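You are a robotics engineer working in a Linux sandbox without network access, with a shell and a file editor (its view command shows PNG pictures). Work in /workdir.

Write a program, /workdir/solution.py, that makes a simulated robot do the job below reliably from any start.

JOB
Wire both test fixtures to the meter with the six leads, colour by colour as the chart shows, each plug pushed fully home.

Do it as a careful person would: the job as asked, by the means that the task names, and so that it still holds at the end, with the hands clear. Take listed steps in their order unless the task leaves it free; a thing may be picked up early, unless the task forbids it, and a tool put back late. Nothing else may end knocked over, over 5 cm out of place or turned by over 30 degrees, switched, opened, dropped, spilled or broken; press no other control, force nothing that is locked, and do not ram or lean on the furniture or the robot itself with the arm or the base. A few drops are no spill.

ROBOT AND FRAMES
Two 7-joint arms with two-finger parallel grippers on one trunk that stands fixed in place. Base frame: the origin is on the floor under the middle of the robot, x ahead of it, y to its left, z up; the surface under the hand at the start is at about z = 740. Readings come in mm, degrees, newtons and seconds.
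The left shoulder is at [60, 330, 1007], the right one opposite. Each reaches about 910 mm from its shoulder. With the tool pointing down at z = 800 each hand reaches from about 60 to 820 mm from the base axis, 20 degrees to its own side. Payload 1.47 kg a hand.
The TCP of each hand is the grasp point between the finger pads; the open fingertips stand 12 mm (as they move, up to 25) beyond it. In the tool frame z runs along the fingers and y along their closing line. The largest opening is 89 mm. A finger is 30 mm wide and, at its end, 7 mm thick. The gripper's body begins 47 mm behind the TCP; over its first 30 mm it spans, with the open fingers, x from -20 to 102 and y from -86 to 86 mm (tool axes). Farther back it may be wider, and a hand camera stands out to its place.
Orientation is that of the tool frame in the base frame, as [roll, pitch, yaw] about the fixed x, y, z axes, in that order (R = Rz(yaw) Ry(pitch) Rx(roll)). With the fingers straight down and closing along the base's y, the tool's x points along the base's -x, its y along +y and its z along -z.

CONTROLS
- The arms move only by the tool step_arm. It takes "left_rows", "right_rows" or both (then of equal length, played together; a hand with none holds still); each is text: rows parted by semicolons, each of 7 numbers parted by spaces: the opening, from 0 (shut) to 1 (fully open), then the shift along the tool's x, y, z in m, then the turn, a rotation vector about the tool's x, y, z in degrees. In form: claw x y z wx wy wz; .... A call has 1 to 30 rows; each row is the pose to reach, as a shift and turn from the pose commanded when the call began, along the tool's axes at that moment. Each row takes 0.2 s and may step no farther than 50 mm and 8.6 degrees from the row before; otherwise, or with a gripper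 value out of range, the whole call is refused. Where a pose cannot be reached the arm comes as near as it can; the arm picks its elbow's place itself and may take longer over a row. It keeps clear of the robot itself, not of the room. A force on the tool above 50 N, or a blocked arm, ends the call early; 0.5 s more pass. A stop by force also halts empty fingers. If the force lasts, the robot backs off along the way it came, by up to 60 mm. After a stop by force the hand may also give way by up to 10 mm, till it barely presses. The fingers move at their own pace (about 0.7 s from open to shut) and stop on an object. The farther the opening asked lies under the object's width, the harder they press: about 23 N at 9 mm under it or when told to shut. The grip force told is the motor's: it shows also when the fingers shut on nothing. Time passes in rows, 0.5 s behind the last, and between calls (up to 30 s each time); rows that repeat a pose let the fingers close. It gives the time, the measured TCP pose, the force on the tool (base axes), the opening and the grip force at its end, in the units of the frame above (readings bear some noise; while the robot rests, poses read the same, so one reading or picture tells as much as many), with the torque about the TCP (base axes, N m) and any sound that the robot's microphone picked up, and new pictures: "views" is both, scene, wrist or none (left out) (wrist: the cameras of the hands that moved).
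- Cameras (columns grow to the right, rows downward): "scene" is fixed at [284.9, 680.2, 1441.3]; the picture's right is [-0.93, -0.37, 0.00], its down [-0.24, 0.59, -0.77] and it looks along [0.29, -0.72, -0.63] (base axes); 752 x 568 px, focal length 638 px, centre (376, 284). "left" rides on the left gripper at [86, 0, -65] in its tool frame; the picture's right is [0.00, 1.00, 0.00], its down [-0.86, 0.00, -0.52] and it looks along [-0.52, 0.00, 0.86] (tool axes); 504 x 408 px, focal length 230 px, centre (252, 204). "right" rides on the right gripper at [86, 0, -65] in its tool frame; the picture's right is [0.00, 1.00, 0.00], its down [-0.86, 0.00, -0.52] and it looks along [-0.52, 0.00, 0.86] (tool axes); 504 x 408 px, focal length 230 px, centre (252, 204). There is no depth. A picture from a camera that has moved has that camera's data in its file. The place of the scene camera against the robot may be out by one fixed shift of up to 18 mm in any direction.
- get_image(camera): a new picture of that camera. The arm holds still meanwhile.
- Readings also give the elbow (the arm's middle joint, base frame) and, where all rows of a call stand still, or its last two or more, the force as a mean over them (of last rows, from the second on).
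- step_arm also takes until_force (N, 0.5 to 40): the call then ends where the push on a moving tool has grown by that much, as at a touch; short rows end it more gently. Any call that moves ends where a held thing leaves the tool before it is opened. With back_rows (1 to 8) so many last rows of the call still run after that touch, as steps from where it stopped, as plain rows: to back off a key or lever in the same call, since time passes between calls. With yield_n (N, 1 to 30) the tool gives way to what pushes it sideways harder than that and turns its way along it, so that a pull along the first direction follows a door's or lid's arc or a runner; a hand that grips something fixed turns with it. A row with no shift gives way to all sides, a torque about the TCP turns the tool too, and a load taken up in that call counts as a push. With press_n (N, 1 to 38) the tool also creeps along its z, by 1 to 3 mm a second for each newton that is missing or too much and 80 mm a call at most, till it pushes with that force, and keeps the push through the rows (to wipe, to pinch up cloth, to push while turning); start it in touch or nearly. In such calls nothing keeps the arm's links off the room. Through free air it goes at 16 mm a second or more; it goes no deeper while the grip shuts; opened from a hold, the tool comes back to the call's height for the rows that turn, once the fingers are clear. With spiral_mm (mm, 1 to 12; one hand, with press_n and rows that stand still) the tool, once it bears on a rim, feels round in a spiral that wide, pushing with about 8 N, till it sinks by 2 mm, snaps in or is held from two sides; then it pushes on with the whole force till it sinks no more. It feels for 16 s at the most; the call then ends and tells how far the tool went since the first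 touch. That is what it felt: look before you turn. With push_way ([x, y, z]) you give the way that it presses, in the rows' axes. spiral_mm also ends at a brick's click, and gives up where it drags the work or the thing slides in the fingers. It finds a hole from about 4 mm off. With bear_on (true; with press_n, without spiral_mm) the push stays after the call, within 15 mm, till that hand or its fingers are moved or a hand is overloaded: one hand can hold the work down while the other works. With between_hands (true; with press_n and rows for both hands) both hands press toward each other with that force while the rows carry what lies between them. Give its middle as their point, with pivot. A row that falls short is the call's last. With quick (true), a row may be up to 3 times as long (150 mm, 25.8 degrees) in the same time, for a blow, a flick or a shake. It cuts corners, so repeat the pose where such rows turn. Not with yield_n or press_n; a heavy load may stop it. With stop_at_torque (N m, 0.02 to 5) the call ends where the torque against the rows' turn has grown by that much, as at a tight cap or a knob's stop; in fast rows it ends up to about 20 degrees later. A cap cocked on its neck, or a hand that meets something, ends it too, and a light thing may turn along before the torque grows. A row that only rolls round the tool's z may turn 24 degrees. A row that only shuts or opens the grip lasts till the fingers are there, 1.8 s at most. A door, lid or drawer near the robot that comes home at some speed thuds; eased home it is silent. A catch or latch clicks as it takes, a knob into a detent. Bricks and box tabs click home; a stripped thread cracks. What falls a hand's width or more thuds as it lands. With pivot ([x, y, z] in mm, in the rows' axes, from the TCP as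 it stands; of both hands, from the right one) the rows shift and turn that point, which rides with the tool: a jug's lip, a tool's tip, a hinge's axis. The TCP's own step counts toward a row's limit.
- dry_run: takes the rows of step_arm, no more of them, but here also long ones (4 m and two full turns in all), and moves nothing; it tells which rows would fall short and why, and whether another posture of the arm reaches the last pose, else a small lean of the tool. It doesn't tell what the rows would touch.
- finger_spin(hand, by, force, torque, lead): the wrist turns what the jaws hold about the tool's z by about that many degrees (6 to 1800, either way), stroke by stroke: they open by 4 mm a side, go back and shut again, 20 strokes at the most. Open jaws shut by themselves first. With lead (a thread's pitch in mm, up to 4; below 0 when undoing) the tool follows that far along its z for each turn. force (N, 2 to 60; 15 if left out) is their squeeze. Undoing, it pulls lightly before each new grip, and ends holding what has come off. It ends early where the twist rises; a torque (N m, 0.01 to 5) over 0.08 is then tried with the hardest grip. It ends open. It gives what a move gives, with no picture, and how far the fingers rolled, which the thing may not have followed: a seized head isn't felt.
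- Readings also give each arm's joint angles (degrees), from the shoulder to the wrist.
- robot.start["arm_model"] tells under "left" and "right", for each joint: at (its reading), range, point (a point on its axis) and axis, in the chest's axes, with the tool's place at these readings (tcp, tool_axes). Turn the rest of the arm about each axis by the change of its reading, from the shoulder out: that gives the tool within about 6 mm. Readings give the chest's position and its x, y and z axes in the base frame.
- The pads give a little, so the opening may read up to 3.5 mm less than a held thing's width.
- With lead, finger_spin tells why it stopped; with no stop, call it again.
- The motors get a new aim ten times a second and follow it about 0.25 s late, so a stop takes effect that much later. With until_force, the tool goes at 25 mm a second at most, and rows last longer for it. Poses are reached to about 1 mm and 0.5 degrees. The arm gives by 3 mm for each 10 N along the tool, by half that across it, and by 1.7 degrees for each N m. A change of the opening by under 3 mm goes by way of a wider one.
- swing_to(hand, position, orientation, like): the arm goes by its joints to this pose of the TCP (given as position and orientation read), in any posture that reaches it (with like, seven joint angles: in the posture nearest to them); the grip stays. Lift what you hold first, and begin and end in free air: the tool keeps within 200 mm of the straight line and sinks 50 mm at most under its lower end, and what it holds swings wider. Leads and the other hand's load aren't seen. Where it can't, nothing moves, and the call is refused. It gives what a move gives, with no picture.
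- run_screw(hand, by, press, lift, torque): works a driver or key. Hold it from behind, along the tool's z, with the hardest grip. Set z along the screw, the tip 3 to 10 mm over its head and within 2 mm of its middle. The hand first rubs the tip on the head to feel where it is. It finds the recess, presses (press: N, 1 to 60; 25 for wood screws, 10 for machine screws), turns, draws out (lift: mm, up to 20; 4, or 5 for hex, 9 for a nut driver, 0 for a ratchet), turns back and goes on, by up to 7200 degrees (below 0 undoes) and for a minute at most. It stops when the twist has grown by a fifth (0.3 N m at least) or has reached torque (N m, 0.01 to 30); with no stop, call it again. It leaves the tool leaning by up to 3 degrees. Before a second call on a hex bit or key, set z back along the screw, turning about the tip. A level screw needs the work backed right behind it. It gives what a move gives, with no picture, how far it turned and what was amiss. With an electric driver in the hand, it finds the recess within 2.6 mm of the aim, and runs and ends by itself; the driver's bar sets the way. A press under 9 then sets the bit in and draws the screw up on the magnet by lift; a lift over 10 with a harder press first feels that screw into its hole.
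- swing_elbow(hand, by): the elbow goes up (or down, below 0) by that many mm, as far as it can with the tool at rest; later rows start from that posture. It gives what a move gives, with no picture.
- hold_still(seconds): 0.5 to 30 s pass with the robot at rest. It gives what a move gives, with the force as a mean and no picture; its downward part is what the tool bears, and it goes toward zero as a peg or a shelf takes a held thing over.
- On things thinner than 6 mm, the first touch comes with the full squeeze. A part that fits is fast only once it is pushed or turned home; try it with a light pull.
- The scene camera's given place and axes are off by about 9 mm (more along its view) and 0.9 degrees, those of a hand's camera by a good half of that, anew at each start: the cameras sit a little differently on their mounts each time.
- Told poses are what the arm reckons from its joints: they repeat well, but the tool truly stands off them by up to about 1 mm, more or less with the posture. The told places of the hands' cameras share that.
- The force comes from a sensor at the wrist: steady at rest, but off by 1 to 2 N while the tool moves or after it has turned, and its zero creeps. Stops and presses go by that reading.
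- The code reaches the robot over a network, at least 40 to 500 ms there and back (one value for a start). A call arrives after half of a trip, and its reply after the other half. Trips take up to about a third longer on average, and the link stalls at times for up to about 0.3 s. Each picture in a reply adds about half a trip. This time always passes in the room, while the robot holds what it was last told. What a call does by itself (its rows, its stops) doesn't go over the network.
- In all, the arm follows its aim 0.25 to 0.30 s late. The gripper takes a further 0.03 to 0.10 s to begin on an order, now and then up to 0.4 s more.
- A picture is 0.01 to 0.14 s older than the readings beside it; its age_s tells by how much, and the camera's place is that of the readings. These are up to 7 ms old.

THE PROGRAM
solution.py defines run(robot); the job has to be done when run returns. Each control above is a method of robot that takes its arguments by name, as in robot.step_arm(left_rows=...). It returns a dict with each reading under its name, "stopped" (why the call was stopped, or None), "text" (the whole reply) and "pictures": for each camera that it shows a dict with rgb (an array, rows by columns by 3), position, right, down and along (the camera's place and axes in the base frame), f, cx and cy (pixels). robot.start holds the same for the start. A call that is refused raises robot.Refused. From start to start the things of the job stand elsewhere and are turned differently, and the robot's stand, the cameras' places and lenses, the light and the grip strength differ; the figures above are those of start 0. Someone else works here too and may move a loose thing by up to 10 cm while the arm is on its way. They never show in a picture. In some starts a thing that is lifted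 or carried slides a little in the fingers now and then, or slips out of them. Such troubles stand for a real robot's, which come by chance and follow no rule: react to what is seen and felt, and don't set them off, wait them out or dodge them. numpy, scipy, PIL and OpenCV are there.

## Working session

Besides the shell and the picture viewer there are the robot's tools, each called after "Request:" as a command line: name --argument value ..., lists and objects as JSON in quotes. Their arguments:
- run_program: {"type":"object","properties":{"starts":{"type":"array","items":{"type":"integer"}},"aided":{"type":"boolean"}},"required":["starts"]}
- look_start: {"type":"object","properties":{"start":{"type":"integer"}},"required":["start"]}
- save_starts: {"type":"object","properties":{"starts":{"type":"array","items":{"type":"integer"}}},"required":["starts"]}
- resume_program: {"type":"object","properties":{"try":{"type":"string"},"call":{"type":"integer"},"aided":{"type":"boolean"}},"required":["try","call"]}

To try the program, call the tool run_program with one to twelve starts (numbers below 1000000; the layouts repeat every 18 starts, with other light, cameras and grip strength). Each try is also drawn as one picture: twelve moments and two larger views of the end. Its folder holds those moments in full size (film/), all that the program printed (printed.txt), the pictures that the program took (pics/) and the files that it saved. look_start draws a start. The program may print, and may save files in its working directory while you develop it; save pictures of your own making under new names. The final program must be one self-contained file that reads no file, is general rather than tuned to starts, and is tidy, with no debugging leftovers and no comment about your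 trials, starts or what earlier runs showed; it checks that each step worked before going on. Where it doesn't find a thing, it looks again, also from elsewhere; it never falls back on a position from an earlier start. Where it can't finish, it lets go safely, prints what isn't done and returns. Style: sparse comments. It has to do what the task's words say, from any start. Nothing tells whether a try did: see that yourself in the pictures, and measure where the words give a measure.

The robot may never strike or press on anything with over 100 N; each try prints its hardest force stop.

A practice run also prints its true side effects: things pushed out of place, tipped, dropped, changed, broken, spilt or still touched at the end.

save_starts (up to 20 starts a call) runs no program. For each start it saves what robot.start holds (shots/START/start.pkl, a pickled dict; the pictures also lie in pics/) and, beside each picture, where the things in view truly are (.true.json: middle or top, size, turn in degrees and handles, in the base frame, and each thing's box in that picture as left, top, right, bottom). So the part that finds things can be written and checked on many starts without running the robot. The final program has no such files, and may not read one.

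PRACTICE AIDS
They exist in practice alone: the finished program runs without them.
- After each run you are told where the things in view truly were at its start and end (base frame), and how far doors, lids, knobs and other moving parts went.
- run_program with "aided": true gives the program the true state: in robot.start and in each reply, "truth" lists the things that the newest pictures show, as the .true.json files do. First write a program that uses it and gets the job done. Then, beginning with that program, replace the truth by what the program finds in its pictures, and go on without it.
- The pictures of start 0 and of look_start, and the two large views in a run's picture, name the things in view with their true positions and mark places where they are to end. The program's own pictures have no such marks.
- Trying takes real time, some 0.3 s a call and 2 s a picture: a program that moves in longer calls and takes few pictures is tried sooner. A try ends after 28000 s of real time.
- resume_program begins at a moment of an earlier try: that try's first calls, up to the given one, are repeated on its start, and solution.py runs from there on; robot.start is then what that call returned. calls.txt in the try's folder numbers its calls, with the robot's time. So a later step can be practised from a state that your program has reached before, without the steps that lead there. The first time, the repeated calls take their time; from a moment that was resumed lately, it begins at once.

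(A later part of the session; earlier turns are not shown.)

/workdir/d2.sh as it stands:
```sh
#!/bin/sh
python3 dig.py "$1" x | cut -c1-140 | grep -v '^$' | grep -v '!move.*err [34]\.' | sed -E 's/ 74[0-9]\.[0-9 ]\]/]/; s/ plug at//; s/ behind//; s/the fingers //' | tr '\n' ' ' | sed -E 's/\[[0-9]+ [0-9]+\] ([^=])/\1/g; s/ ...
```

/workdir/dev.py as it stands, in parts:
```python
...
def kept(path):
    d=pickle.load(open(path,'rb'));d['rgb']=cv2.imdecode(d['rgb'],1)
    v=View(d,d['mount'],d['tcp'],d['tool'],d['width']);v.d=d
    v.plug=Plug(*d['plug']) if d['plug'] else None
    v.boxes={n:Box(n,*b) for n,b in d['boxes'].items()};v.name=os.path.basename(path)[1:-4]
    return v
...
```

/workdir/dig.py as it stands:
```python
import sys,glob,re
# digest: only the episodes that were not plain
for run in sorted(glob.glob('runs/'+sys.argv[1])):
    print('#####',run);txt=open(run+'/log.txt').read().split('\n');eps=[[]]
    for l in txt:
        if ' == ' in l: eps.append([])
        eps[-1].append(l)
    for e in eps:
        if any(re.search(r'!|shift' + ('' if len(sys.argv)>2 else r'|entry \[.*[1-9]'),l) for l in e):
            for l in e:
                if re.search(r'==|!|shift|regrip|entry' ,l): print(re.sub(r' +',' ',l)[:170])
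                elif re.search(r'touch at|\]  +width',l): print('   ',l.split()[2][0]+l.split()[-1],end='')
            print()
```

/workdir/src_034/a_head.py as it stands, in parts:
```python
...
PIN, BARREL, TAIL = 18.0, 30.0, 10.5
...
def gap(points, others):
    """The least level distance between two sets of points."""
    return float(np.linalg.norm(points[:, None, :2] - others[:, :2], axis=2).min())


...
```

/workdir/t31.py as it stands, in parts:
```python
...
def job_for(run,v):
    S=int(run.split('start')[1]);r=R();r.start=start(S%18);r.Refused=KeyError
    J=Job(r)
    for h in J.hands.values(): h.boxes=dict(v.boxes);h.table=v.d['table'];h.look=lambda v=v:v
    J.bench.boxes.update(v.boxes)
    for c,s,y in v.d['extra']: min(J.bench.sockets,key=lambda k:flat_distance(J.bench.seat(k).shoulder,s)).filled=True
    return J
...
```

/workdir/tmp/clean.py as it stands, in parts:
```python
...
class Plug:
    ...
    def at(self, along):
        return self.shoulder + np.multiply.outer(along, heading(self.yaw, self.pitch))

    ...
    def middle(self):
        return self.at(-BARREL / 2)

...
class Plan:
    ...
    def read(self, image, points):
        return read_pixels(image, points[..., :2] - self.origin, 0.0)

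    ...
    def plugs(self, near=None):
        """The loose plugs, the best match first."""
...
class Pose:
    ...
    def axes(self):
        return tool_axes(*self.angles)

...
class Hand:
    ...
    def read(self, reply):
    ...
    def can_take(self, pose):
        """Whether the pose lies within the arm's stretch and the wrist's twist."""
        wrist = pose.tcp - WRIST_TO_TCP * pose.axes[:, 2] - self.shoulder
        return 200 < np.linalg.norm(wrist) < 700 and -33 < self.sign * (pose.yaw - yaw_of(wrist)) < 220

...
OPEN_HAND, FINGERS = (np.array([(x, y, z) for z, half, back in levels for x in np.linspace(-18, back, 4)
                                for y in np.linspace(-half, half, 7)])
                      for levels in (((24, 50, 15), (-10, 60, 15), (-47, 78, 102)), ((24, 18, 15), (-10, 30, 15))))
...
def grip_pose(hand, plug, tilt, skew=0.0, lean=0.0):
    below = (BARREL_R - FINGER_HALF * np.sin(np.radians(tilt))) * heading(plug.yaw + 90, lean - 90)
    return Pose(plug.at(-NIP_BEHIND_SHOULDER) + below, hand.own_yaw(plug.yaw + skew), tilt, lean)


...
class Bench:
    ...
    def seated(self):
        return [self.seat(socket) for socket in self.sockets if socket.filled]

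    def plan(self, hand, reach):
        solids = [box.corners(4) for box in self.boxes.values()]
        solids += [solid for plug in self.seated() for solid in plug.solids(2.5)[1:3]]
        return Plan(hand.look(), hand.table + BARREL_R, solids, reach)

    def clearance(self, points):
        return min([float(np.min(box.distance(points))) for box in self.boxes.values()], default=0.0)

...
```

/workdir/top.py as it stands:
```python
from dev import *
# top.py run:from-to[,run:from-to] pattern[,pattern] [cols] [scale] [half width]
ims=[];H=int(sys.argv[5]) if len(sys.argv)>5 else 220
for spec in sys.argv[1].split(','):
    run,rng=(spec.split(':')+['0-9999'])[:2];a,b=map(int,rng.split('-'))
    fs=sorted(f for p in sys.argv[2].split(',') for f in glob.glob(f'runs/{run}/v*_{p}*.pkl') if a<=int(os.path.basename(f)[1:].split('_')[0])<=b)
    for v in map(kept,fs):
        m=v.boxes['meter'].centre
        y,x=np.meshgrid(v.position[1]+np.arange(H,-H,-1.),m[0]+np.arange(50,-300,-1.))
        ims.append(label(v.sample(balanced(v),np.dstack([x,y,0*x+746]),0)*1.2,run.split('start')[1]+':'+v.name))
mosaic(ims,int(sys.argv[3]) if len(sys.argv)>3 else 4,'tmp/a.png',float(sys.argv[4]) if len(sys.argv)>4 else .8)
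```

Request:
run_program --starts '[198,220,238,187,189,208,195,196,197,199,200,188]'

```text
start 198: the program ran to its end; ended at 724 s after 396 calls; force stops 0; side effects: none; picture: runs/036_start198/film.png
truly, at the start (base frame, mm): red test lead middle [607.0, 300.0, 743.0]; red plug middle [713.0, 386.0, 746.0], turned -64.0 degrees; red plug middle [740.0, 328.0, 746.0], turned -64.0 degrees; black test lead middle [513.0, -25.0, 743.0]; black plug middle [637.0, 31.0, 746.0], turned -79.0 degrees; black plug middle [649.0, -32.0, 746.0], turned -79.0 degrees; yellow test lead middle [521.0, 108.0, 743.0]; yellow plug middle [619.0, 203.0, 746.0], turned -59.0 degrees; yellow plug middle [652.0, 148.0, 746.0], turned -59.0 degrees; yellow test lead middle [520.0, -122.0, 743.0]; yellow plug middle [653.0, -95.0, 746.0], turned -92.0 degrees; yellow plug middle [651.0, -159.0, 746.0], turned -92.0 degrees; black test lead middle [513.0, -353.0, 743.0]; black plug middle [648.0, -333.0, 746.0], turned -95.0 degrees; black plug middle [642.0, -396.0, 746.0], turned -95.0 degrees; red test lead middle [530.0, -240.0, 743.0]
truly, at the end (base frame, mm): red test lead middle [591.0, 157.0, 763.0]; red plug middle [718.0, 258.0, 782.0], turned -93.0 degrees; red plug middle [706.0, 77.0, 782.0], turned -93.0 degrees; black test lead middle [586.0, 130.0, 761.0]; black plug middle [715.0, 222.0, 782.0], turned -93.0 degrees; black plug middle [704.0, 41.0, 782.0], turned -93.0 degrees; yellow test lead middle [585.0, 112.0, 760.0]; yellow plug middle [713.0, 186.0, 782.0], turned -94.0 degrees; yellow plug middle [702.0, 5.0, 782.0], turned -93.0 degrees; yellow test lead middle [583.0, -190.0, 757.0]; yellow plug middle [695.0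, -139.0, 782.0], turned -93.0 degrees; yellow plug middle [727.0, -236.0, 782.0], turned -93.0 degrees; black test lead middle [611.0, -184.0, 769.0]; black plug middle [696.0, -103.0, 782.0], turned -93.0 degrees; black plug middle [725.0, -272.0, 782.0], turned -93.0 degrees; red test lead middle [595.0, -189.0, 762.0]
All twelve plugs are home.

start 220: the program ran to its end; ended at 601 s after 345 calls; force stops 0; side effects: none; picture: runs/036_start220/film.png
truly, at the start (base frame, mm): red test lead middle [433.0, 331.0, 743.0]; red plug middle [567.0, 359.0, 746.0], turned -92.0 degrees; red plug middle [565.0, 295.0, 746.0], turned -92.0 degrees; black test lead middle [425.0, 57.0, 743.0]; black plug middle [561.0, 89.0, 746.0], turned -90.0 degrees; black plug middle [553.0, 29.0, 746.0], turned -87.0 degrees; yellow test lead middle [375.0, 201.0, 743.0]; yellow plug middle [499.0, 256.0, 746.0], turned -79.0 degrees; yellow plug middle [511.0, 193.0, 746.0], turned -79.0 degrees; yellow test lead middle [424.0, -17.0, 743.0]; yellow plug middle [559.0, -18.0, 746.0], turned -101.0 degrees; yellow plug middle [546.0, -82.0, 746.0], turned -108.0 degrees; black test lead middle [410.0, -406.0, 743.0]; black plug middle [511.0, -314.0, 746.0], turned -61.0 degrees; black plug middle [541.0, -370.0, 746.0], turned -61.0 degrees; red test lead middle [374.0, -206.0, 743.0]
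truly, at the end (base frame, mm): red test lead middle [501.0, 221.0, 762.0]; red plug middle [634.0, 298.0, 782.0], turned -94.0 degrees; red plug middle [621.0, 130.0, 782.0], turned -95.0 degrees; black test lead middle [501.0, 173.0, 761.0]; black plug middle [631.0, 262.0, 782.0], turned -93.0 degrees; black plug middle [618.0, 94.0, 782.0], turned -95.0 degrees; yellow test lead middle [498.0, 160.0, 760.0]; yellow plug middle [629.0, 226.0, 782.0], turned -94.0 degrees; yellow plug middle [615.0, 58.0, 782.0], turned -95.0 degrees; yellow test lead middle [488.0, -110.0, 758.0]; yellow plug middle [603.0, -85.0, 782.0], turned -95.0 degrees; yellow plug middle [619.0, -196.0, 782.0], turned -105.0 degrees; black test lead middle [516.0, -115.0, 773.0]; black plug middle [606.0, -49.0, 782.0], turned -95.0 degrees; black plug middle [610.0, -231.0, 782.0], turned -105.0 degrees; red test lead middle [490.0, -126.0, 760.0]
All twelve plugs are home.

start 238: the program ran to its end; ended at 584 s after 349 calls; force stops 0; side effects: none; picture: runs/036_start238/film.png
truly, at the start (base frame, mm): red test lead middle [433.0, 331.0, 743.0]; red plug middle [567.0, 359.0, 746.0], turned -92.0 degrees; red plug middle [565.0, 295.0, 746.0], turned -92.0 degrees; black test lead middle [425.0, 57.0, 743.0]; black plug middle [561.0, 89.0, 746.0], turned -90.0 degrees; black plug middle [553.0, 29.0, 746.0], turned -87.0 degrees; yellow test lead middle [375.0, 201.0, 743.0]; yellow plug middle [499.0, 256.0, 746.0], turned -79.0 degrees; yellow plug middle [511.0, 193.0, 746.0], turned -79.0 degrees; yellow test lead middle [424.0, -17.0, 743.0]; yellow plug middle [559.0, -18.0, 746.0], turned -101.0 degrees; yellow plug middle [546.0,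 -82.0, 746.0], turned -108.0 degrees; black test lead middle [410.0, -406.0, 743.0]; black plug middle [510.0, -314.0, 746.0], turned -61.0 degrees; black plug middle [541.0, -370.0, 746.0], turned -61.0 degrees; red test lead middle [374.0, -206.0, 743.0]
truly, at the end (base frame, mm): red test lead middle [502.0, 221.0, 760.0]; red plug middle [634.0, 298.0, 782.0], turned -93.0 degrees; red plug middle [621.0, 130.0, 782.0], turned -95.0 degrees; black test lead middle [500.0, 185.0, 762.0]; black plug middle [632.0, 262.0, 782.0], turned -93.0 degrees; black plug middle [617.0, 94.0, 782.0], turned -95.0 degrees; yellow test lead middle [497.0, 152.0, 760.0]; yellow plug middle [630.0, 226.0, 782.0], turned -93.0 degrees; yellow plug middle [615.0, 58.0, 782.0], turned -95.0 degrees; yellow test lead middle [489.0, -108.0, 758.0]; yellow plug middle [603.0, -85.0, 782.0], turned -95.0 degrees; yellow plug middle [619.0, -196.0, 782.0], turned -105.0 degrees; black test lead middle [518.0, -113.0, 773.0]; black plug middle [606.0, -50.0, 782.0], turned -95.0 degrees; black plug middle [610.0, -231.0, 782.0], turned -105.0 degrees; red test lead middle [490.0, -126.0, 760.0]
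All twelve plugs are home.

start 187: the program ran to its end; ended at 570 s after 327 calls; force stops 0; side effects: none; picture: runs/036_start187/film.png
truly, at the start (base frame, mm): red test lead middle [276.0, 243.0, 742.0]; red plug middle [411.0, 261.0, 746.0], turned -96.0 degrees; red plug middle [404.0, 197.0, 746.0], turned -96.0 degrees; black test lead middle [350.0, 3.0, 743.0]; black plug middle [484.0, 25.0, 746.0], turned -94.0 degrees; black plug middle [479.0, -38.0, 746.0], turned -94.0 degrees; yellow test lead middle [348.0, 134.0, 743.0]; yellow plug middle [477.0, 178.0, 746.0], turned -85.0 degrees; yellow plug middle [483.0, 114.0, 746.0], turned -85.0 degrees; yellow test lead middle [336.0, -148.0, 743.0]; yellow plug middle [471.0, -134.0, 746.0], turned -97.0 degrees; yellow plug middle [463.0, -198.0, 746.0], turned -97.0 degrees; black test lead middle [271.0, -318.0, 743.0]; black plug middle [406.0, -346.0, 746.0], turned -117.0 degrees; black plug middle [376.0, -403.0, 746.0], turned -117.0 degrees; red test lead middle [362.0, -291.0, 743.0]
truly, at the end (base frame, mm): red test lead middle [438.0, 103.0, 761.0]; red plug middle [552.0, 193.0, 782.0], turned -96.0 degrees; red plug middle [574.0, 23.0, 782.0], turned -90.0 degrees; black test lead middle [437.0, 67.0, 761.0]; black plug middle [548.0, 158.0, 782.0], turned -96.0 degrees; black plug middle [573.0, -13.0, 782.0], turned -90.0 degrees; yellow test lead middle [435.0, 37.0, 760.0]; yellow plug middle [545.0, 122.0, 782.0], turned -96.0 degrees; yellow plug middle [573.0, -49.0, 782.0], turned -90.0 degrees; yellow test lead middle [430.0, -235.0, 758.0]; yellow plug middle [573.0, -193.0, 782.0], turned -90.0 degrees; yellow plug middle [541.0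, -291.0, 782.0], turned -87.0 degrees; black test lead middle [434.0, -234.0, 762.0]; black plug middle [573.0, -157.0, 782.0], turned -90.0 degrees; black plug middle [543.0, -327.0, 782.0], turned -87.0 degrees; red test lead middle [444.0, -238.0, 760.0]
Looking for the meter and fixture A again: too few sockets were seen
All twelve plugs are home.

start 189: the program ran to its end; ended at 654 s after 354 calls; force stops 0; side effects: none; picture: runs/036_start189/film.png
truly, at the start (base frame, mm): red test lead middle [373.0, 336.0, 743.0]; red plug middle [512.0, 331.0, 746.0], turned -102.0 degrees; red plug middle [490.0, 272.0, 746.0], turned -105.0 degrees; black test lead middle [417.0, 0.0, 743.0]; black plug middle [550.0, 29.0, 746.0], turned -91.0 degrees; black plug middle [549.0, -35.0, 746.0], turned -91.0 degrees; yellow test lead middle [391.0, 237.0, 743.0]; yellow plug middle [520.0, 196.0, 746.0], turned -118.0 degrees; yellow plug middle [488.0, 140.0, 746.0], turned -124.0 degrees; yellow test lead middle [414.0, -83.0, 743.0]; yellow plug middle [550.0, -75.0, 746.0], turned -100.0 degrees; yellow plug middle [539.0, -138.0, 746.0], turned -100.0 degrees; black test lead middle [335.0, -294.0, 743.0]; black plug middle [467.0, -319.0, 746.0], turned -112.0 degrees; black plug middle [450.0, -363.0, 746.0], turned -104.0 degrees; red test lead middle [430.0, -295.0, 743.0]
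truly, at the end (base frame, mm): red test lead middle [479.0, 161.0, 762.0]; red plug middle [590.0, 268.0, 782.0], turned -89.0 degrees; red plug middle [614.0, 72.0, 782.0], turned -92.0 degrees; black test lead middle [480.0, 119.0, 761.0]; black plug middle [590.0, 232.0, 782.0], turned -89.0 degrees; black plug middle [613.0, 36.0, 782.0], turned -92.0 degrees; yellow test lead middle [479.0, 103.0, 760.0]; yellow plug middle [590.0, 196.0, 782.0], turned -90.0 degrees; yellow plug middle [612.0, 0.0, 782.0], turned -92.0 degrees; yellow test lead middle [490.0, -192.0, 757.0]; yellow plug middle [607.0, -144.0, 782.0], turned -92.0 degrees; yellow plug middle [623.0, -273.0, 782.0], turned -95.0 degrees; black test lead middle [491.0, -209.0, 762.0]; black plug middle [608.0, -108.0, 782.0], turned -92.0 degrees; black plug middle [620.0, -309.0, 782.0], turned -95.0 degrees; red test lead middle [502.0, -208.0, 762.0]
All twelve plugs are home.

start 208: the program ran to its end; ended at 2580 s after 1282 calls; force stops 0; side effects: none; picture: runs/036_start208/film.png
truly, at the start (base frame, mm): red test lead middle [420.0, 307.0, 743.0]; red plug middle [557.0, 315.0, 746.0], turned -100.0 degrees; red plug middle [545.0, 252.0, 746.0], turned -100.0 degrees; black test lead middle [410.0, 45.0, 743.0]; black plug middle [546.0, 62.0, 746.0], turned -97.0 degrees; black plug middle [538.0, -2.0, 746.0], turned -97.0 degrees; yellow test lead middle [311.0, 90.0, 742.0]; yellow plug middle [446.0, 108.0, 746.0], turned -96.0 degrees; yellow plug middle [439.0, 44.0, 746.0], turned -96.0 degrees; yellow test lead middle [411.0, -41.0, 743.0]; yellow plug middle [547.0, -39.0, 746.0], turned -103.0 degrees; yellow plug middle [533.0,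 -101.0, 746.0], turned -103.0 degrees; black test lead middle [430.0, -395.0, 743.0]; black plug middle [555.0, -366.0, 746.0], turned -94.0 degrees; black plug middle [570.0, -424.0, 746.0], turned -89.0 degrees; red test lead middle [438.0, -314.0, 743.0]
truly, at the end (base frame, mm): red test lead middle [473.0, 153.0, 761.0]; red plug middle [604.0, 241.0, 782.0], turned -89.0 degrees; red plug middle [592.0, 71.0, 782.0], turned -85.0 degrees; black test lead middle [475.0, 109.0, 761.0]; black plug middle [604.0, 205.0, 782.0], turned -88.0 degrees; black plug middle [595.0, 36.0, 782.0], turned -85.0 degrees; yellow test lead middle [477.0, 92.0, 760.0]; yellow plug middle [605.0, 169.0, 782.0], turned -89.0 degrees; yellow plug middle [598.0, 0.0, 782.0], turned -85.0 degrees; yellow test lead middle [482.0, -204.0, 757.0]; yellow plug middle [610.0, -144.0, 782.0], turned -85.0 degrees; yellow plug middle [609.0, -257.0, 782.0], turned -92.0 degrees; black test lead middle [483.0, -270.0, 750.0]; black plug middle [561.0, -363.0, 747.0], turned -152.0 degrees; black plug middle [607.0, -293.0, 782.0], turned -93.0 degrees; red test lead middle [497.0, -203.0, 756.0]
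Not done: black plug at meter B

start 195: the program ran to its end; ended at 845 s after 439 calls; force stops 0; side effects: none; picture: runs/036_start195/film.png
truly, at the start (base frame, mm): red test lead middle [338.0, 383.0, 743.0]; red plug middle [472.0, 405.0, 746.0], turned -94.0 degrees; red plug middle [467.0, 342.0, 746.0], turned -94.0 degrees; black test lead middle [321.0, 96.0, 743.0]; black plug middle [456.0, 115.0, 746.0], turned -96.0 degrees; black plug middle [449.0, 51.0, 746.0], turned -96.0 degrees; yellow test lead middle [346.0, 190.0, 743.0]; yellow plug middle [479.0, 218.0, 746.0], turned -92.0 degrees; yellow plug middle [477.0, 154.0, 746.0], turned -92.0 degrees; yellow test lead middle [401.0, -17.0, 743.0]; yellow plug middle [535.0, 8.0, 746.0], turned -93.0 degrees; yellow plug middle [531.0, -56.0, 746.0], turned -93.0 degrees; black test lead middle [316.0, -273.0, 743.0]; black plug middle [451.0, -255.0, 746.0], turned -96.0 degrees; black plug middle [445.0, -318.0, 746.0], turned -96.0 degrees; red test lead middle [393.0, -161.0, 743.0]
truly, at the end (base frame, mm): red test lead middle [477.0, 200.0, 767.0]; red plug middle [571.0, 313.0, 782.0], turned -79.0 degrees; red plug middle [574.0, 123.0, 782.0], turned -90.0 degrees; black test lead middle [453.0, 170.0, 759.0]; black plug middle [578.0, 278.0, 782.0], turned -79.0 degrees; black plug middle [573.0, 87.0, 782.0], turned -90.0 degrees; yellow test lead middle [457.0, 144.0, 759.0]; yellow plug middle [585.0, 242.0, 782.0], turned -79.0 degrees; yellow plug middle [573.0, 51.0, 782.0], turned -90.0 degrees; yellow test lead middle [446.0, -143.0, 755.0]; yellow plug middle [573.0, -93.0, 782.0], turned -90.0 degrees; yellow plug middle [562.0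, -218.0, 782.0], turned -86.0 degrees; black test lead middle [449.0, -154.0, 759.0]; black plug middle [573.0, -57.0, 782.0], turned -90.0 degrees; black plug middle [565.0, -254.0, 782.0], turned -85.0 degrees; red test lead middle [461.0, -159.0, 761.0]
All twelve plugs are home.

start 196: the program ran to its end; ended at 520 s after 316 calls; force stops 0; side effects: none; picture: runs/036_start196/film.png
truly, at the start (base frame, mm): red test lead middle [464.0, 263.0, 743.0]; red plug middle [598.0, 238.0, 746.0], turned -114.0 degrees; red plug middle [572.0, 180.0, 746.0], turned -114.0 degrees; black test lead middle [466.0, -53.0, 743.0]; black plug middle [600.0, -29.0, 746.0], turned -94.0 degrees; black plug middle [596.0, -93.0, 746.0], turned -94.0 degrees; yellow test lead middle [420.0, 74.0, 743.0]; yellow plug middle [554.0, 100.0, 746.0], turned -92.0 degrees; yellow plug middle [551.0, 36.0, 746.0], turned -92.0 degrees; yellow test lead middle [427.0, -163.0, 743.0]; yellow plug middle [563.0, -158.0, 746.0], turned -102.0 degrees; yellow plug middle [550.0, -221.0, 746.0], turned -102.0 degrees; black test lead middle [452.0, -420.0, 743.0]; black plug middle [588.0, -405.0, 746.0], turned -97.0 degrees; black plug middle [580.0, -469.0, 746.0], turned -97.0 degrees; red test lead middle [426.0, -259.0, 743.0]
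truly, at the end (base frame, mm): red test lead middle [533.0, 53.0, 761.0]; red plug middle [663.0, 151.0, 782.0], turned -74.0 degrees; red plug middle [653.0, -20.0, 782.0], turned -86.0 degrees; black test lead middle [541.0, 12.0, 760.0]; black plug middle [673.0, 116.0, 782.0], turned -74.0 degrees; black plug middle [656.0, -56.0, 782.0], turned -86.0 degrees; yellow test lead middle [547.0, -2.0, 762.0]; yellow plug middle [683.0, 81.0, 782.0], turned -74.0 degrees; yellow plug middle [659.0, -92.0, 782.0], turned -86.0 degrees; yellow test lead middle [537.0, -281.0, 760.0]; yellow plug middle [670.0, -236.0, 782.0], turned -86.0 degrees; yellow plug middle [663.0, -321.0, 782.0], turned -101.0 degrees; black test lead middle [535.0, -272.0, 761.0]; black plug middle [667.0, -200.0, 782.0], turned -86.0 degrees; black plug middle [657.0, -356.0, 782.0], turned -101.0 degrees; red test lead middle [538.0, -270.0, 760.0]
All twelve plugs are home.

start 197: the program ran to its end; ended at 565 s after 321 calls; force stops 0; side effects: none; picture: runs/036_start197/film.png
truly, at the start (base frame, mm): red test lead middle [401.0, 141.0, 743.0]; red plug middle [534.0, 169.0, 746.0], turned -92.0 degrees; red plug middle [532.0, 105.0, 746.0], turned -92.0 degrees; black test lead middle [476.0, -118.0, 745.0]; black plug middle [577.0, -31.0, 746.0], turned -60.0 degrees; black plug middle [609.0, -87.0, 746.0], turned -60.0 degrees; yellow test lead middle [371.0, -48.0, 742.0]; yellow plug middle [503.0, -14.0, 746.0], turned -89.0 degrees; yellow plug middle [504.0, -78.0, 746.0], turned -89.0 degrees; yellow test lead middle [463.0, -166.0, 743.0]; yellow plug middle [599.0, -170.0, 746.0], turned -105.0 degrees; yellow plug middle [583.0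, -231.0, 746.0], turned -105.0 degrees; black test lead middle [489.0, -405.0, 743.0]; black plug middle [625.0, -410.0, 746.0], turned -102.0 degrees; black plug middle [608.0, -471.0, 746.0], turned -106.0 degrees; red test lead middle [498.0, -342.0, 744.0]
truly, at the end (base frame, mm): red test lead middle [539.0, 65.0, 760.0]; red plug middle [647.0, 169.0, 782.0], turned -92.0 degrees; red plug middle [673.0, -27.0, 782.0], turned -90.0 degrees; black test lead middle [537.0, 27.0, 762.0]; black plug middle [646.0, 133.0, 782.0], turned -92.0 degrees; black plug middle [673.0, -63.0, 782.0], turned -90.0 degrees; yellow test lead middle [537.0, -1.0, 760.0]; yellow plug middle [644.0, 97.0, 782.0], turned -92.0 degrees; yellow plug middle [673.0, -99.0, 782.0], turned -90.0 degrees; yellow test lead middle [547.0, -292.0, 759.0]; yellow plug middle [673.0, -243.0, 782.0], turned -90.0 degrees; yellow plug middle [678.0, -346.0, 782.0], turned -92.0 degrees; black test lead middle [550.0, -290.0, 761.0]; black plug middle [673.0, -207.0, 782.0], turned -90.0 degrees; black plug middle [677.0, -382.0, 782.0], turned -92.0 degrees; red test lead middle [558.0, -295.0, 762.0]
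All twelve plugs are home.

start 199: the program ran to its end; ended at 669 s after 338 calls; force stops 0; side effects: none; picture: runs/036_start199/film.png
truly, at the start (base frame, mm): red test lead middle [379.0, 215.0, 743.0]; red plug middle [502.0, 274.0, 746.0], turned -78.0 degrees; red plug middle [516.0, 211.0, 746.0], turned -78.0 degrees; black test lead middle [372.0, -5.0, 743.0]; black plug middle [508.0, -19.0, 746.0], turned -110.0 degrees; black plug middle [486.0, -80.0, 746.0], turned -110.0 degrees; yellow test lead middle [338.0, 97.0, 743.0]; yellow plug middle [474.0, 105.0, 746.0], turned -100.0 degrees; yellow plug middle [463.0, 42.0, 746.0], turned -100.0 degrees; yellow test lead middle [403.0, -138.0, 743.0]; yellow plug middle [539.0, -128.0, 746.0], turned -99.0 degrees; yellow plug middle [529.0, -191.0, 746.0], turned -99.0 degrees; black test lead middle [399.0, -472.0, 743.0]; black plug middle [513.0, -399.0, 746.0], turned -71.0 degrees; black plug middle [534.0, -459.0, 746.0], turned -71.0 degrees; red test lead middle [422.0, -242.0, 743.0]
truly, at the end (base frame, mm): red test lead middle [478.0, 91.0, 760.0]; red plug middle [611.0, 182.0, 782.0], turned -80.0 degrees; red plug middle [595.0, 17.0, 782.0], turned -83.0 degrees; black test lead middle [484.0, 53.0, 760.0]; black plug middle [617.0, 146.0, 782.0], turned -80.0 degrees; black plug middle [599.0, -19.0, 782.0], turned -83.0 degrees; yellow test lead middle [489.0, 27.0, 761.0]; yellow plug middle [624.0, 111.0, 782.0], turned -80.0 degrees; yellow plug middle [604.0, -55.0, 782.0], turned -83.0 degrees; yellow test lead middle [495.0, -226.0, 759.0]; yellow plug middle [621.0, -197.0, 782.0], turned -83.0 degrees; yellow plug middle [623.0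, -294.0, 782.0], turned -101.0 degrees; black test lead middle [490.0, -240.0, 762.0]; black plug middle [617.0, -162.0, 782.0], turned -83.0 degrees; black plug middle [616.0, -330.0, 782.0], turned -101.0 degrees; red test lead middle [493.0, -244.0, 761.0]
Looking for the meter and fixture B again: too few sockets were seen
Looking for the meter and fixture B again: too few sockets were seen
All twelve plugs are home.

start 200: the program ran to its end; ended at 536 s after 329 calls; force stops 0; side effects: none; picture: runs/036_start200/film.png
truly, at the start (base frame, mm): red test lead middle [324.0, 230.0, 743.0]; red plug middle [453.0, 270.0, 746.0], turned -86.0 degrees; red plug middle [459.0, 205.0, 746.0], turned -87.0 degrees; black test lead middle [346.0, 2.0, 743.0]; black plug middle [446.0, 94.0, 746.0], turned -61.0 degrees; black plug middle [477.0, 38.0, 746.0], turned -61.0 degrees; yellow test lead middle [395.0, 222.0, 743.0]; yellow plug middle [532.0, 259.0, 746.0], turned -88.0 degrees; yellow plug middle [523.0, 195.0, 746.0], turned -83.0 degrees; yellow test lead middle [363.0, -83.0, 743.0]; yellow plug middle [494.0, -36.0, 746.0], turned -82.0 degrees; yellow plug middle [494.0, -98.0, 746.0], turned -91.0 degrees; black test lead middle [297.0, -337.0, 743.0]; black plug middle [418.0, -275.0, 746.0], turned -76.0 degrees; black plug middle [433.0, -337.0, 746.0], turned -76.0 degrees; red test lead middle [345.0, -133.0, 744.0]
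truly, at the end (base frame, mm): red test lead middle [450.0, 194.0, 761.0]; red plug middle [575.0, 305.0, 782.0], turned -93.0 degrees; red plug middle [566.0, 116.0, 782.0], turned -90.0 degrees; black test lead middle [447.0, 176.0, 760.0]; black plug middle [573.0, 269.0, 782.0], turned -93.0 degrees; black plug middle [566.0, 80.0, 782.0], turned -90.0 degrees; yellow test lead middle [449.0, 159.0, 761.0]; yellow plug middle [571.0, 233.0, 782.0], turned -93.0 degrees; yellow test lead middle [441.0, -130.0, 758.0]; yellow plug middle [566.0, -100.0, 782.0], turned -90.0 degrees; yellow plug middle [570.0, -196.0, 782.0], turned -106.0 degrees; black test lead middle [468.0, -118.0, 767.0]; black plug middle [566.0, -64.0, 782.0], turned -90.0 degrees; black plug middle [560.0, -231.0, 782.0], turned -106.0 degrees; red test lead middle [441.0, -133.0, 761.0]; red plug middle [566.0, -28.0, 782.0], turned -90.0 degrees
All twelve plugs are home.

start 188: the program ran to its end; ended at 727 s after 361 calls; force stops 0; side effects: none; picture: runs/036_start188/film.png
truly, at the start (base frame, mm): red test lead middle [446.0, 117.0, 743.0]; red plug middle [552.0, 202.0, 746.0], turned -64.0 degrees; red plug middle [580.0, 145.0, 746.0], turned -67.0 degrees; black test lead middle [429.0, -87.0, 743.0]; black plug middle [565.0, -93.0, 746.0], turned -106.0 degrees; black plug middle [547.0, -154.0, 746.0], turned -106.0 degrees; yellow test lead middle [377.0, 54.0, 743.0]; yellow plug middle [511.0, 28.0, 746.0], turned -112.0 degrees; yellow plug middle [484.0, -30.0, 746.0], turned -115.0 degrees; yellow test lead middle [401.0, -194.0, 743.0]; yellow plug middle [535.0, -220.0, 746.0], turned -115.0 degrees; yellow plug middle [508.0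, -278.0, 746.0], turned -115.0 degrees; black test lead middle [401.0, -456.0, 743.0]; black plug middle [536.0, -441.0, 746.0], turned -98.0 degrees; black plug middle [528.0, -505.0, 746.0], turned -98.0 degrees; red test lead middle [355.0, -375.0, 743.0]
truly, at the end (base frame, mm): red test lead middle [521.0, -27.0, 761.0]; red plug middle [619.0, 82.0, 782.0], turned -80.0 degrees; red plug middle [610.0, -83.0, 782.0], turned -91.0 degrees; black test lead middle [504.0, -63.0, 761.0]; black plug middle [625.0, 47.0, 782.0], turned -80.0 degrees; black plug middle [610.0, -119.0, 782.0], turned -91.0 degrees; yellow test lead middle [497.0, -78.0, 759.0]; yellow plug middle [632.0, 11.0, 782.0], turned -80.0 degrees; yellow plug middle [609.0, -155.0, 782.0], turned -91.0 degrees; yellow test lead middle [498.0, -319.0, 760.0]; yellow plug middle [607.0, -299.0, 782.0], turned -91.0 degrees; yellow plug middle [615.0, -422.0, 782.0], turned -89.0 degrees; black test lead middle [491.0, -370.0, 762.0]; black plug middle [607.0, -263.0, 782.0], turned -91.0 degrees; black plug middle [617.0, -458.0, 782.0], turned -88.0 degrees; red test lead middle [502.0, -361.0, 762.0]
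All twelve plugs are home.
```

```bash
cd /workdir && ./d2.sh '036_start208' 200 | head -16; python3 top.py 036_start208:90-290 over 5 0.75 210
```

```text
# runs/036_start208 
[147] black meter B [ 549.5 -354.3] -50.0 right tilt 10 skew 36 room 0.8 entry [-0. -6.] t3.3!SETBACK came down on something 
[162] black meter B [ 551.8 -353.8] -60.0 shift: right hold 45, skew 0 tilt 1 room -1.0, by [-22.6 -33.9 0. ] yaw -56 turn -12 t4.4!SETBACK came down on something 
[175] black meter B [ 553. -355.] -60.0 shift: right hold 85, skew 0 tilt 1 room -1.0, by [ -90. -107.2 0. ] yaw -44 turn 0 t4.1!SETBACK came down on something 
[188] black meter B [ 552.8 -354.8] -60.0 shift: right hold 125, skew 0 tilt 1 room -1.0, by [ -73.5 -202. 0. ] yaw -39 turn 0 t4.1!SETBACK came down on something 
[201] black meter B [ 553. -355.] -60.0 shift: right hold 125, skew 0 tilt 1 room 5.9, by [-117.5 -42.8 0. ] yaw -1 turn 0 t1.0 w2.3!jerk after 4 [ 1.8 -0.1 0.6] !jerk after 3 [-0.3 0.3 -0.1] !check b
[235] black meter B [ 553. -354.8] -60.0 shift: left hold 155, skew 0 tilt 1 room -1.0, by [ 0. 50. 0.] yaw -31 turn 0 t7.2!SETBACK came down on something 
[252] black meter B [ 553.8 -355.5] -60.0 shift: right hold 90, skew 0 tilt 1 room -1.0, by [-118.7 -99.6 0. ] yaw -51 turn 0 t7.9!SETBACK came down on something 
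[265] black meter B [ 553.8 -355.5] -60.0 shift: right hold 45, skew 0 tilt 1 room -1.0, by [-36.2 -36.8 0. ] yaw -60 turn -17 t4.3!SETBACK came down on something 
[278] black meter B [ 554. -355.] -60.0 shift: right hold 185, skew 0 tilt 1 room -1.0, by [-25. 43.3 0. ] yaw -4 turn 0 t4.1!SETBACK came down on something 
[291] black meter B [ 553.8 -355.8] -60.0 shift: right hold 50, skew 0 tilt 1 room -1.0, by [-49.6 -33.7 0. ] yaw -58 turn -22 t5.0!SETBACK came down on something 
[304] black meter B [ 554. -355.2] -60.0 shift: right hold 155, skew 0 tilt 1 room -1.0, by [-8.7 49.2 0. ] yaw -33 turn 0 t6.8!SETBACK came down on something 
[317] black meter B [ 553.8 -355.5] -60.0 shift: right hold 85, skew 0 tilt 1 room -1.0, by [-107.2 -90. 0. ] yaw -50 turn 0 t7.2!SETBACK came down on something 
[330] black meter B [ 554. -355.2] -60.0 shift: right hold 185, skew 0 tilt 1 room -1.0, by [-25. 43.3 0. ] yaw -3 turn 0 t4.3!SETBACK came down on something 
[505] black meter B [ 554. -355.8] -60.0 shift: right hold 125, skew 0 tilt 1 room -1.0, by [ -68.4 -187.9 0. ] yaw -48 turn 0 t4.4!SETBACK came down on something 
```

View /workdir/tmp/a.png

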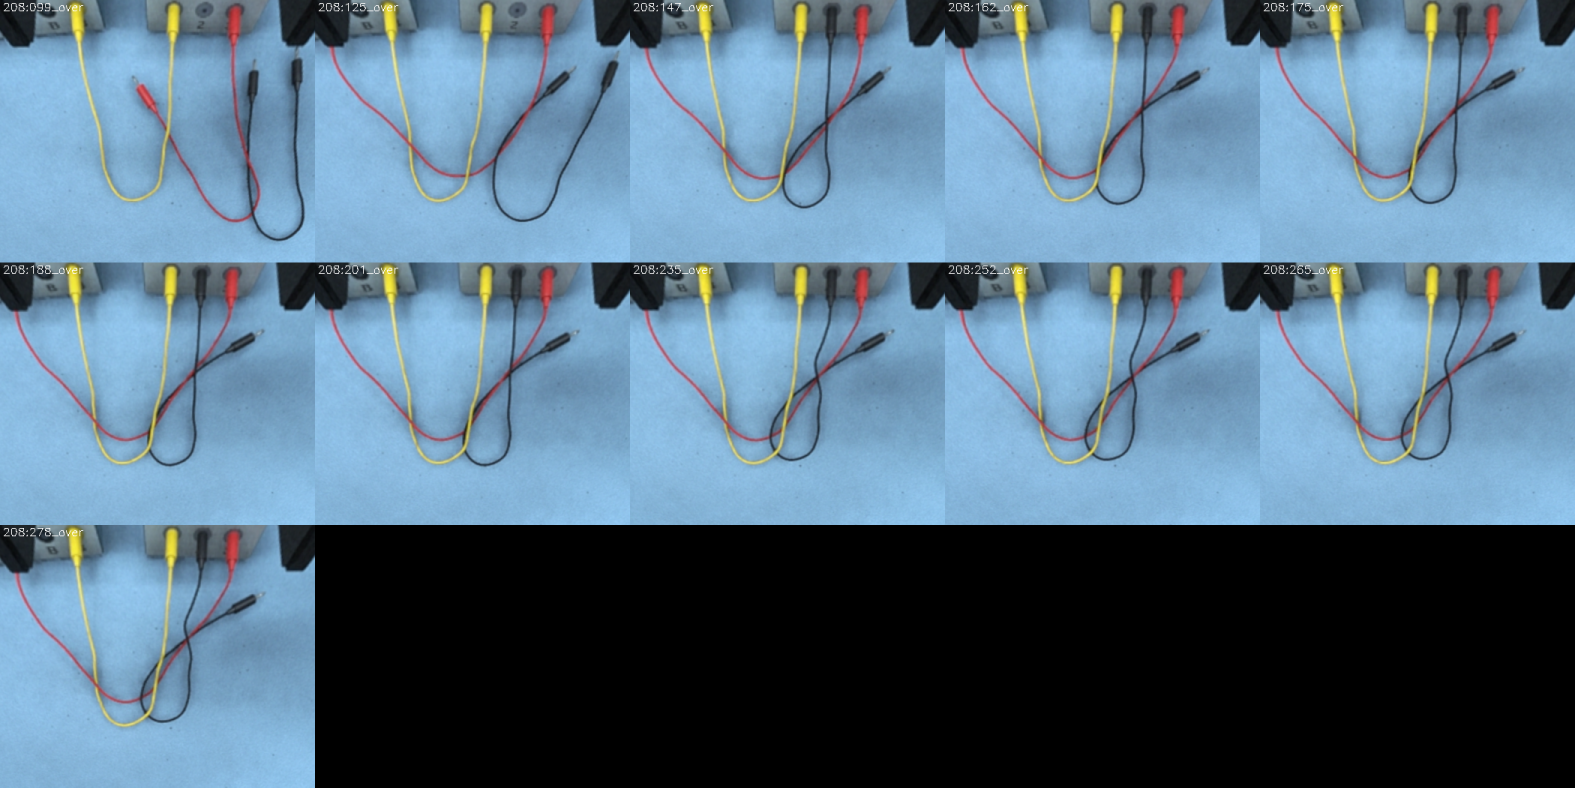

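```bash
cd /workdir && grep -n "class Box" -B8 -A48 src/b_rig.py; grep -n "def fingers" -A16 src/a_head.py; cat > t32.py <<'EOF'
exec(open('t31.py').read().split("if __name__")[0])
run='runs/036_start208'
v=kept(run+'/v175_over.pkl');J=job_for(run,v);B=J.bench;h=J.hands['B']
P=B.plan(h,380);p=[p for p in P.plugs() if p.colour=='black' and abs(p.middle[1]+355)<10][0]
for sk in (12,24,36,48,132,156,180):
  o=[]
  for t in (1,6,10,14,18):
    pose=grip_pose(h,p,t,sk);whole,fi=(pose.tcp+hull@pose.axes.T for hull in (OPEN_HAND,FINGERS))
    o.append('%d/%s/%.0f'%(h.can_take(pose),','.join('%.0f'%B.clearance(whole[k*28:k*28+28]) for k in range(3)),min(gap(fi,q.at(np.linspace(0,-BARREL-TAIL,6))) for q in B.seated())))
  print(sk,o)
EOF
python3 t32.py
```

```text
1-
2-
3-# ---------------------------------------------------------------- meter and fixtures
4-
5-@dataclass
6:class Box:
7-    """An instrument case; centre is the middle of the row of sockets on its front."""
8-    name: str
9-    centre: np.ndarray
10-    yaw: float
11-
12-    @property
13-    def is_meter(self):
14-        return self.name == "meter"
15-
16-    @property
17-    def offsets(self):
18-        return PITCH * np.array([3, 2, 1, -1, -2, -3] if self.is_meter else [1, 0, -1])
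19-
20-    @property
21-    def size(self):
22-        """Half width, depth, and height over the sockets."""
23-        return (134.0, 160.0, 68.0) if self.is_meter else (68.0, 120.0, 38.0)
24-
25-    def sockets(self):
26-        return self.centre + np.outer(self.offsets, heading(self.yaw + 90))
27-
28-    def corners(self, margin=0.0):
29-        half, depth, top = self.size
30-        return np.array([self.centre + d * heading(self.yaw) + s * heading(self.yaw + 90) + h * UP
31-                         for d in (-margin, depth) for s in (-half - margin, half + margin)
32-                         for h in (-SOCKET_HEIGHT, top)])
33-
34-    def distance(self, points):
35-        """Level distance of points from the case."""
36-        half, depth, _ = self.size
37-        q = points[..., :2] - self.centre[:2]
38-        d, s = q @ heading(self.yaw)[:2], q @ heading(self.yaw + 90)[:2]
39-        return np.hypot(np.maximum(np.maximum(-d, d - depth), 0), np.maximum(np.abs(s) - half, 0))
40-
41-
42-def panel_template(box, cell):
43-    """A coarse drawing of a case's front, and the heights of its rows."""
44-    paint = {"red": (0.9, 0.2, 0.2), "black": (0.17, 0.17, 0.2), "yellow": (1.05, 0.9, 0.15), None: (0.55, 0.58, 0.65)}
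45-    half = box.size[0] - 6
46-    heights = np.arange(44.0 if box.is_meter else 34.0, -33, -cell)
47-    s, h = np.meshgrid(np.arange(-half, half + 0.1, cell), heights)
48-    image = np.ones(s.shape + (3,), np.float32)
49-    for offset, colour in zip(box.offsets, METER_COLOURS * 2 if box.is_meter else [None] * 3):
50-        image[np.hypot(s - offset, h) < RING_R] = paint[colour]
51-        image[np.hypot(s - offset, h) < 2.5] = 0.25
52-        image[(np.abs(s - offset) < 4.5) & (np.abs(h + 21) < 6)] = 0.65
53-    if box.is_meter:
54-        image[(np.abs(np.abs(s) - 2 * PITCH) < 40) & (np.abs(h - 30.5) < 9.5)] = 0.17
102:    def fingers(self, margin):
103-        inner, half = self.width / 2 - margin, FINGER_HALF + margin
104-        reach = FINGER_REACH - 12 * (self.width / FULL_OPEN) ** 3
105-        levels = ((reach + margin, 10), (reach - 34, 22), (-47, 70))
106-        return [self.tcp + np.array([(x, side * y, z) for x in (-half, half) for z, thick in levels
107-                                     for y in (inner, inner + thick + 2 * margin)]) @ self.tool.T for side in (-1, 1)]
108-
109-
110-def read_pixels(image, pixels, outside=np.nan):
111-    grid = np.clip(pixels, -1e4, 1e4).astype(np.float32).reshape(-1, pixels.shape[-2], 2)
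112-    out = cv2.remap(image, grid, None, cv2.INTER_LINEAR, borderValue=(outside,) * 4)
113-    return out.reshape(pixels.shape[:-1] + image.shape[2:])
114-
115-
116-def ramp(value, low, high):
117-    return np.clip((value - low) / (high - low), 0, 1)
12 ['1/14,7,0/4', '1/14,10,0/6', '1/14,11,3/4', '1/15,13,7/3', '1/15,15,10/3']
24 ['1/20,15,5/3', '1/20,17,11/3', '1/20,19,15/5', '1/20,22,19/5', '1/21,24,23/3']
36 ['1/27,24,18/4', '1/27,27,24/3', '1/28,29,29/1', '1/28,32,34/2', '1/28,34,38/5']
48 ['1/36,35,33/3', '1/37,38,39/4', '1/37,41,44/6', '1/37,43,49/9', '1/37,46,54/10']
132 ['0/10,0,0/12', '0/10,1,3/12', '0/10,2,8/12', '0/10,2,13/12', '0/10,4,17/12']
156 ['0/11,1,0/4', '0/11,2,0/6', '0/11,2,0/8', '0/11,1,0/8', '0/11,1,0/8']
180 ['0/12,4,0/3', '0/12,2,0/5', '0/12,1,0/4', '0/13,0,0/2', '0/13,0,0/3']
```

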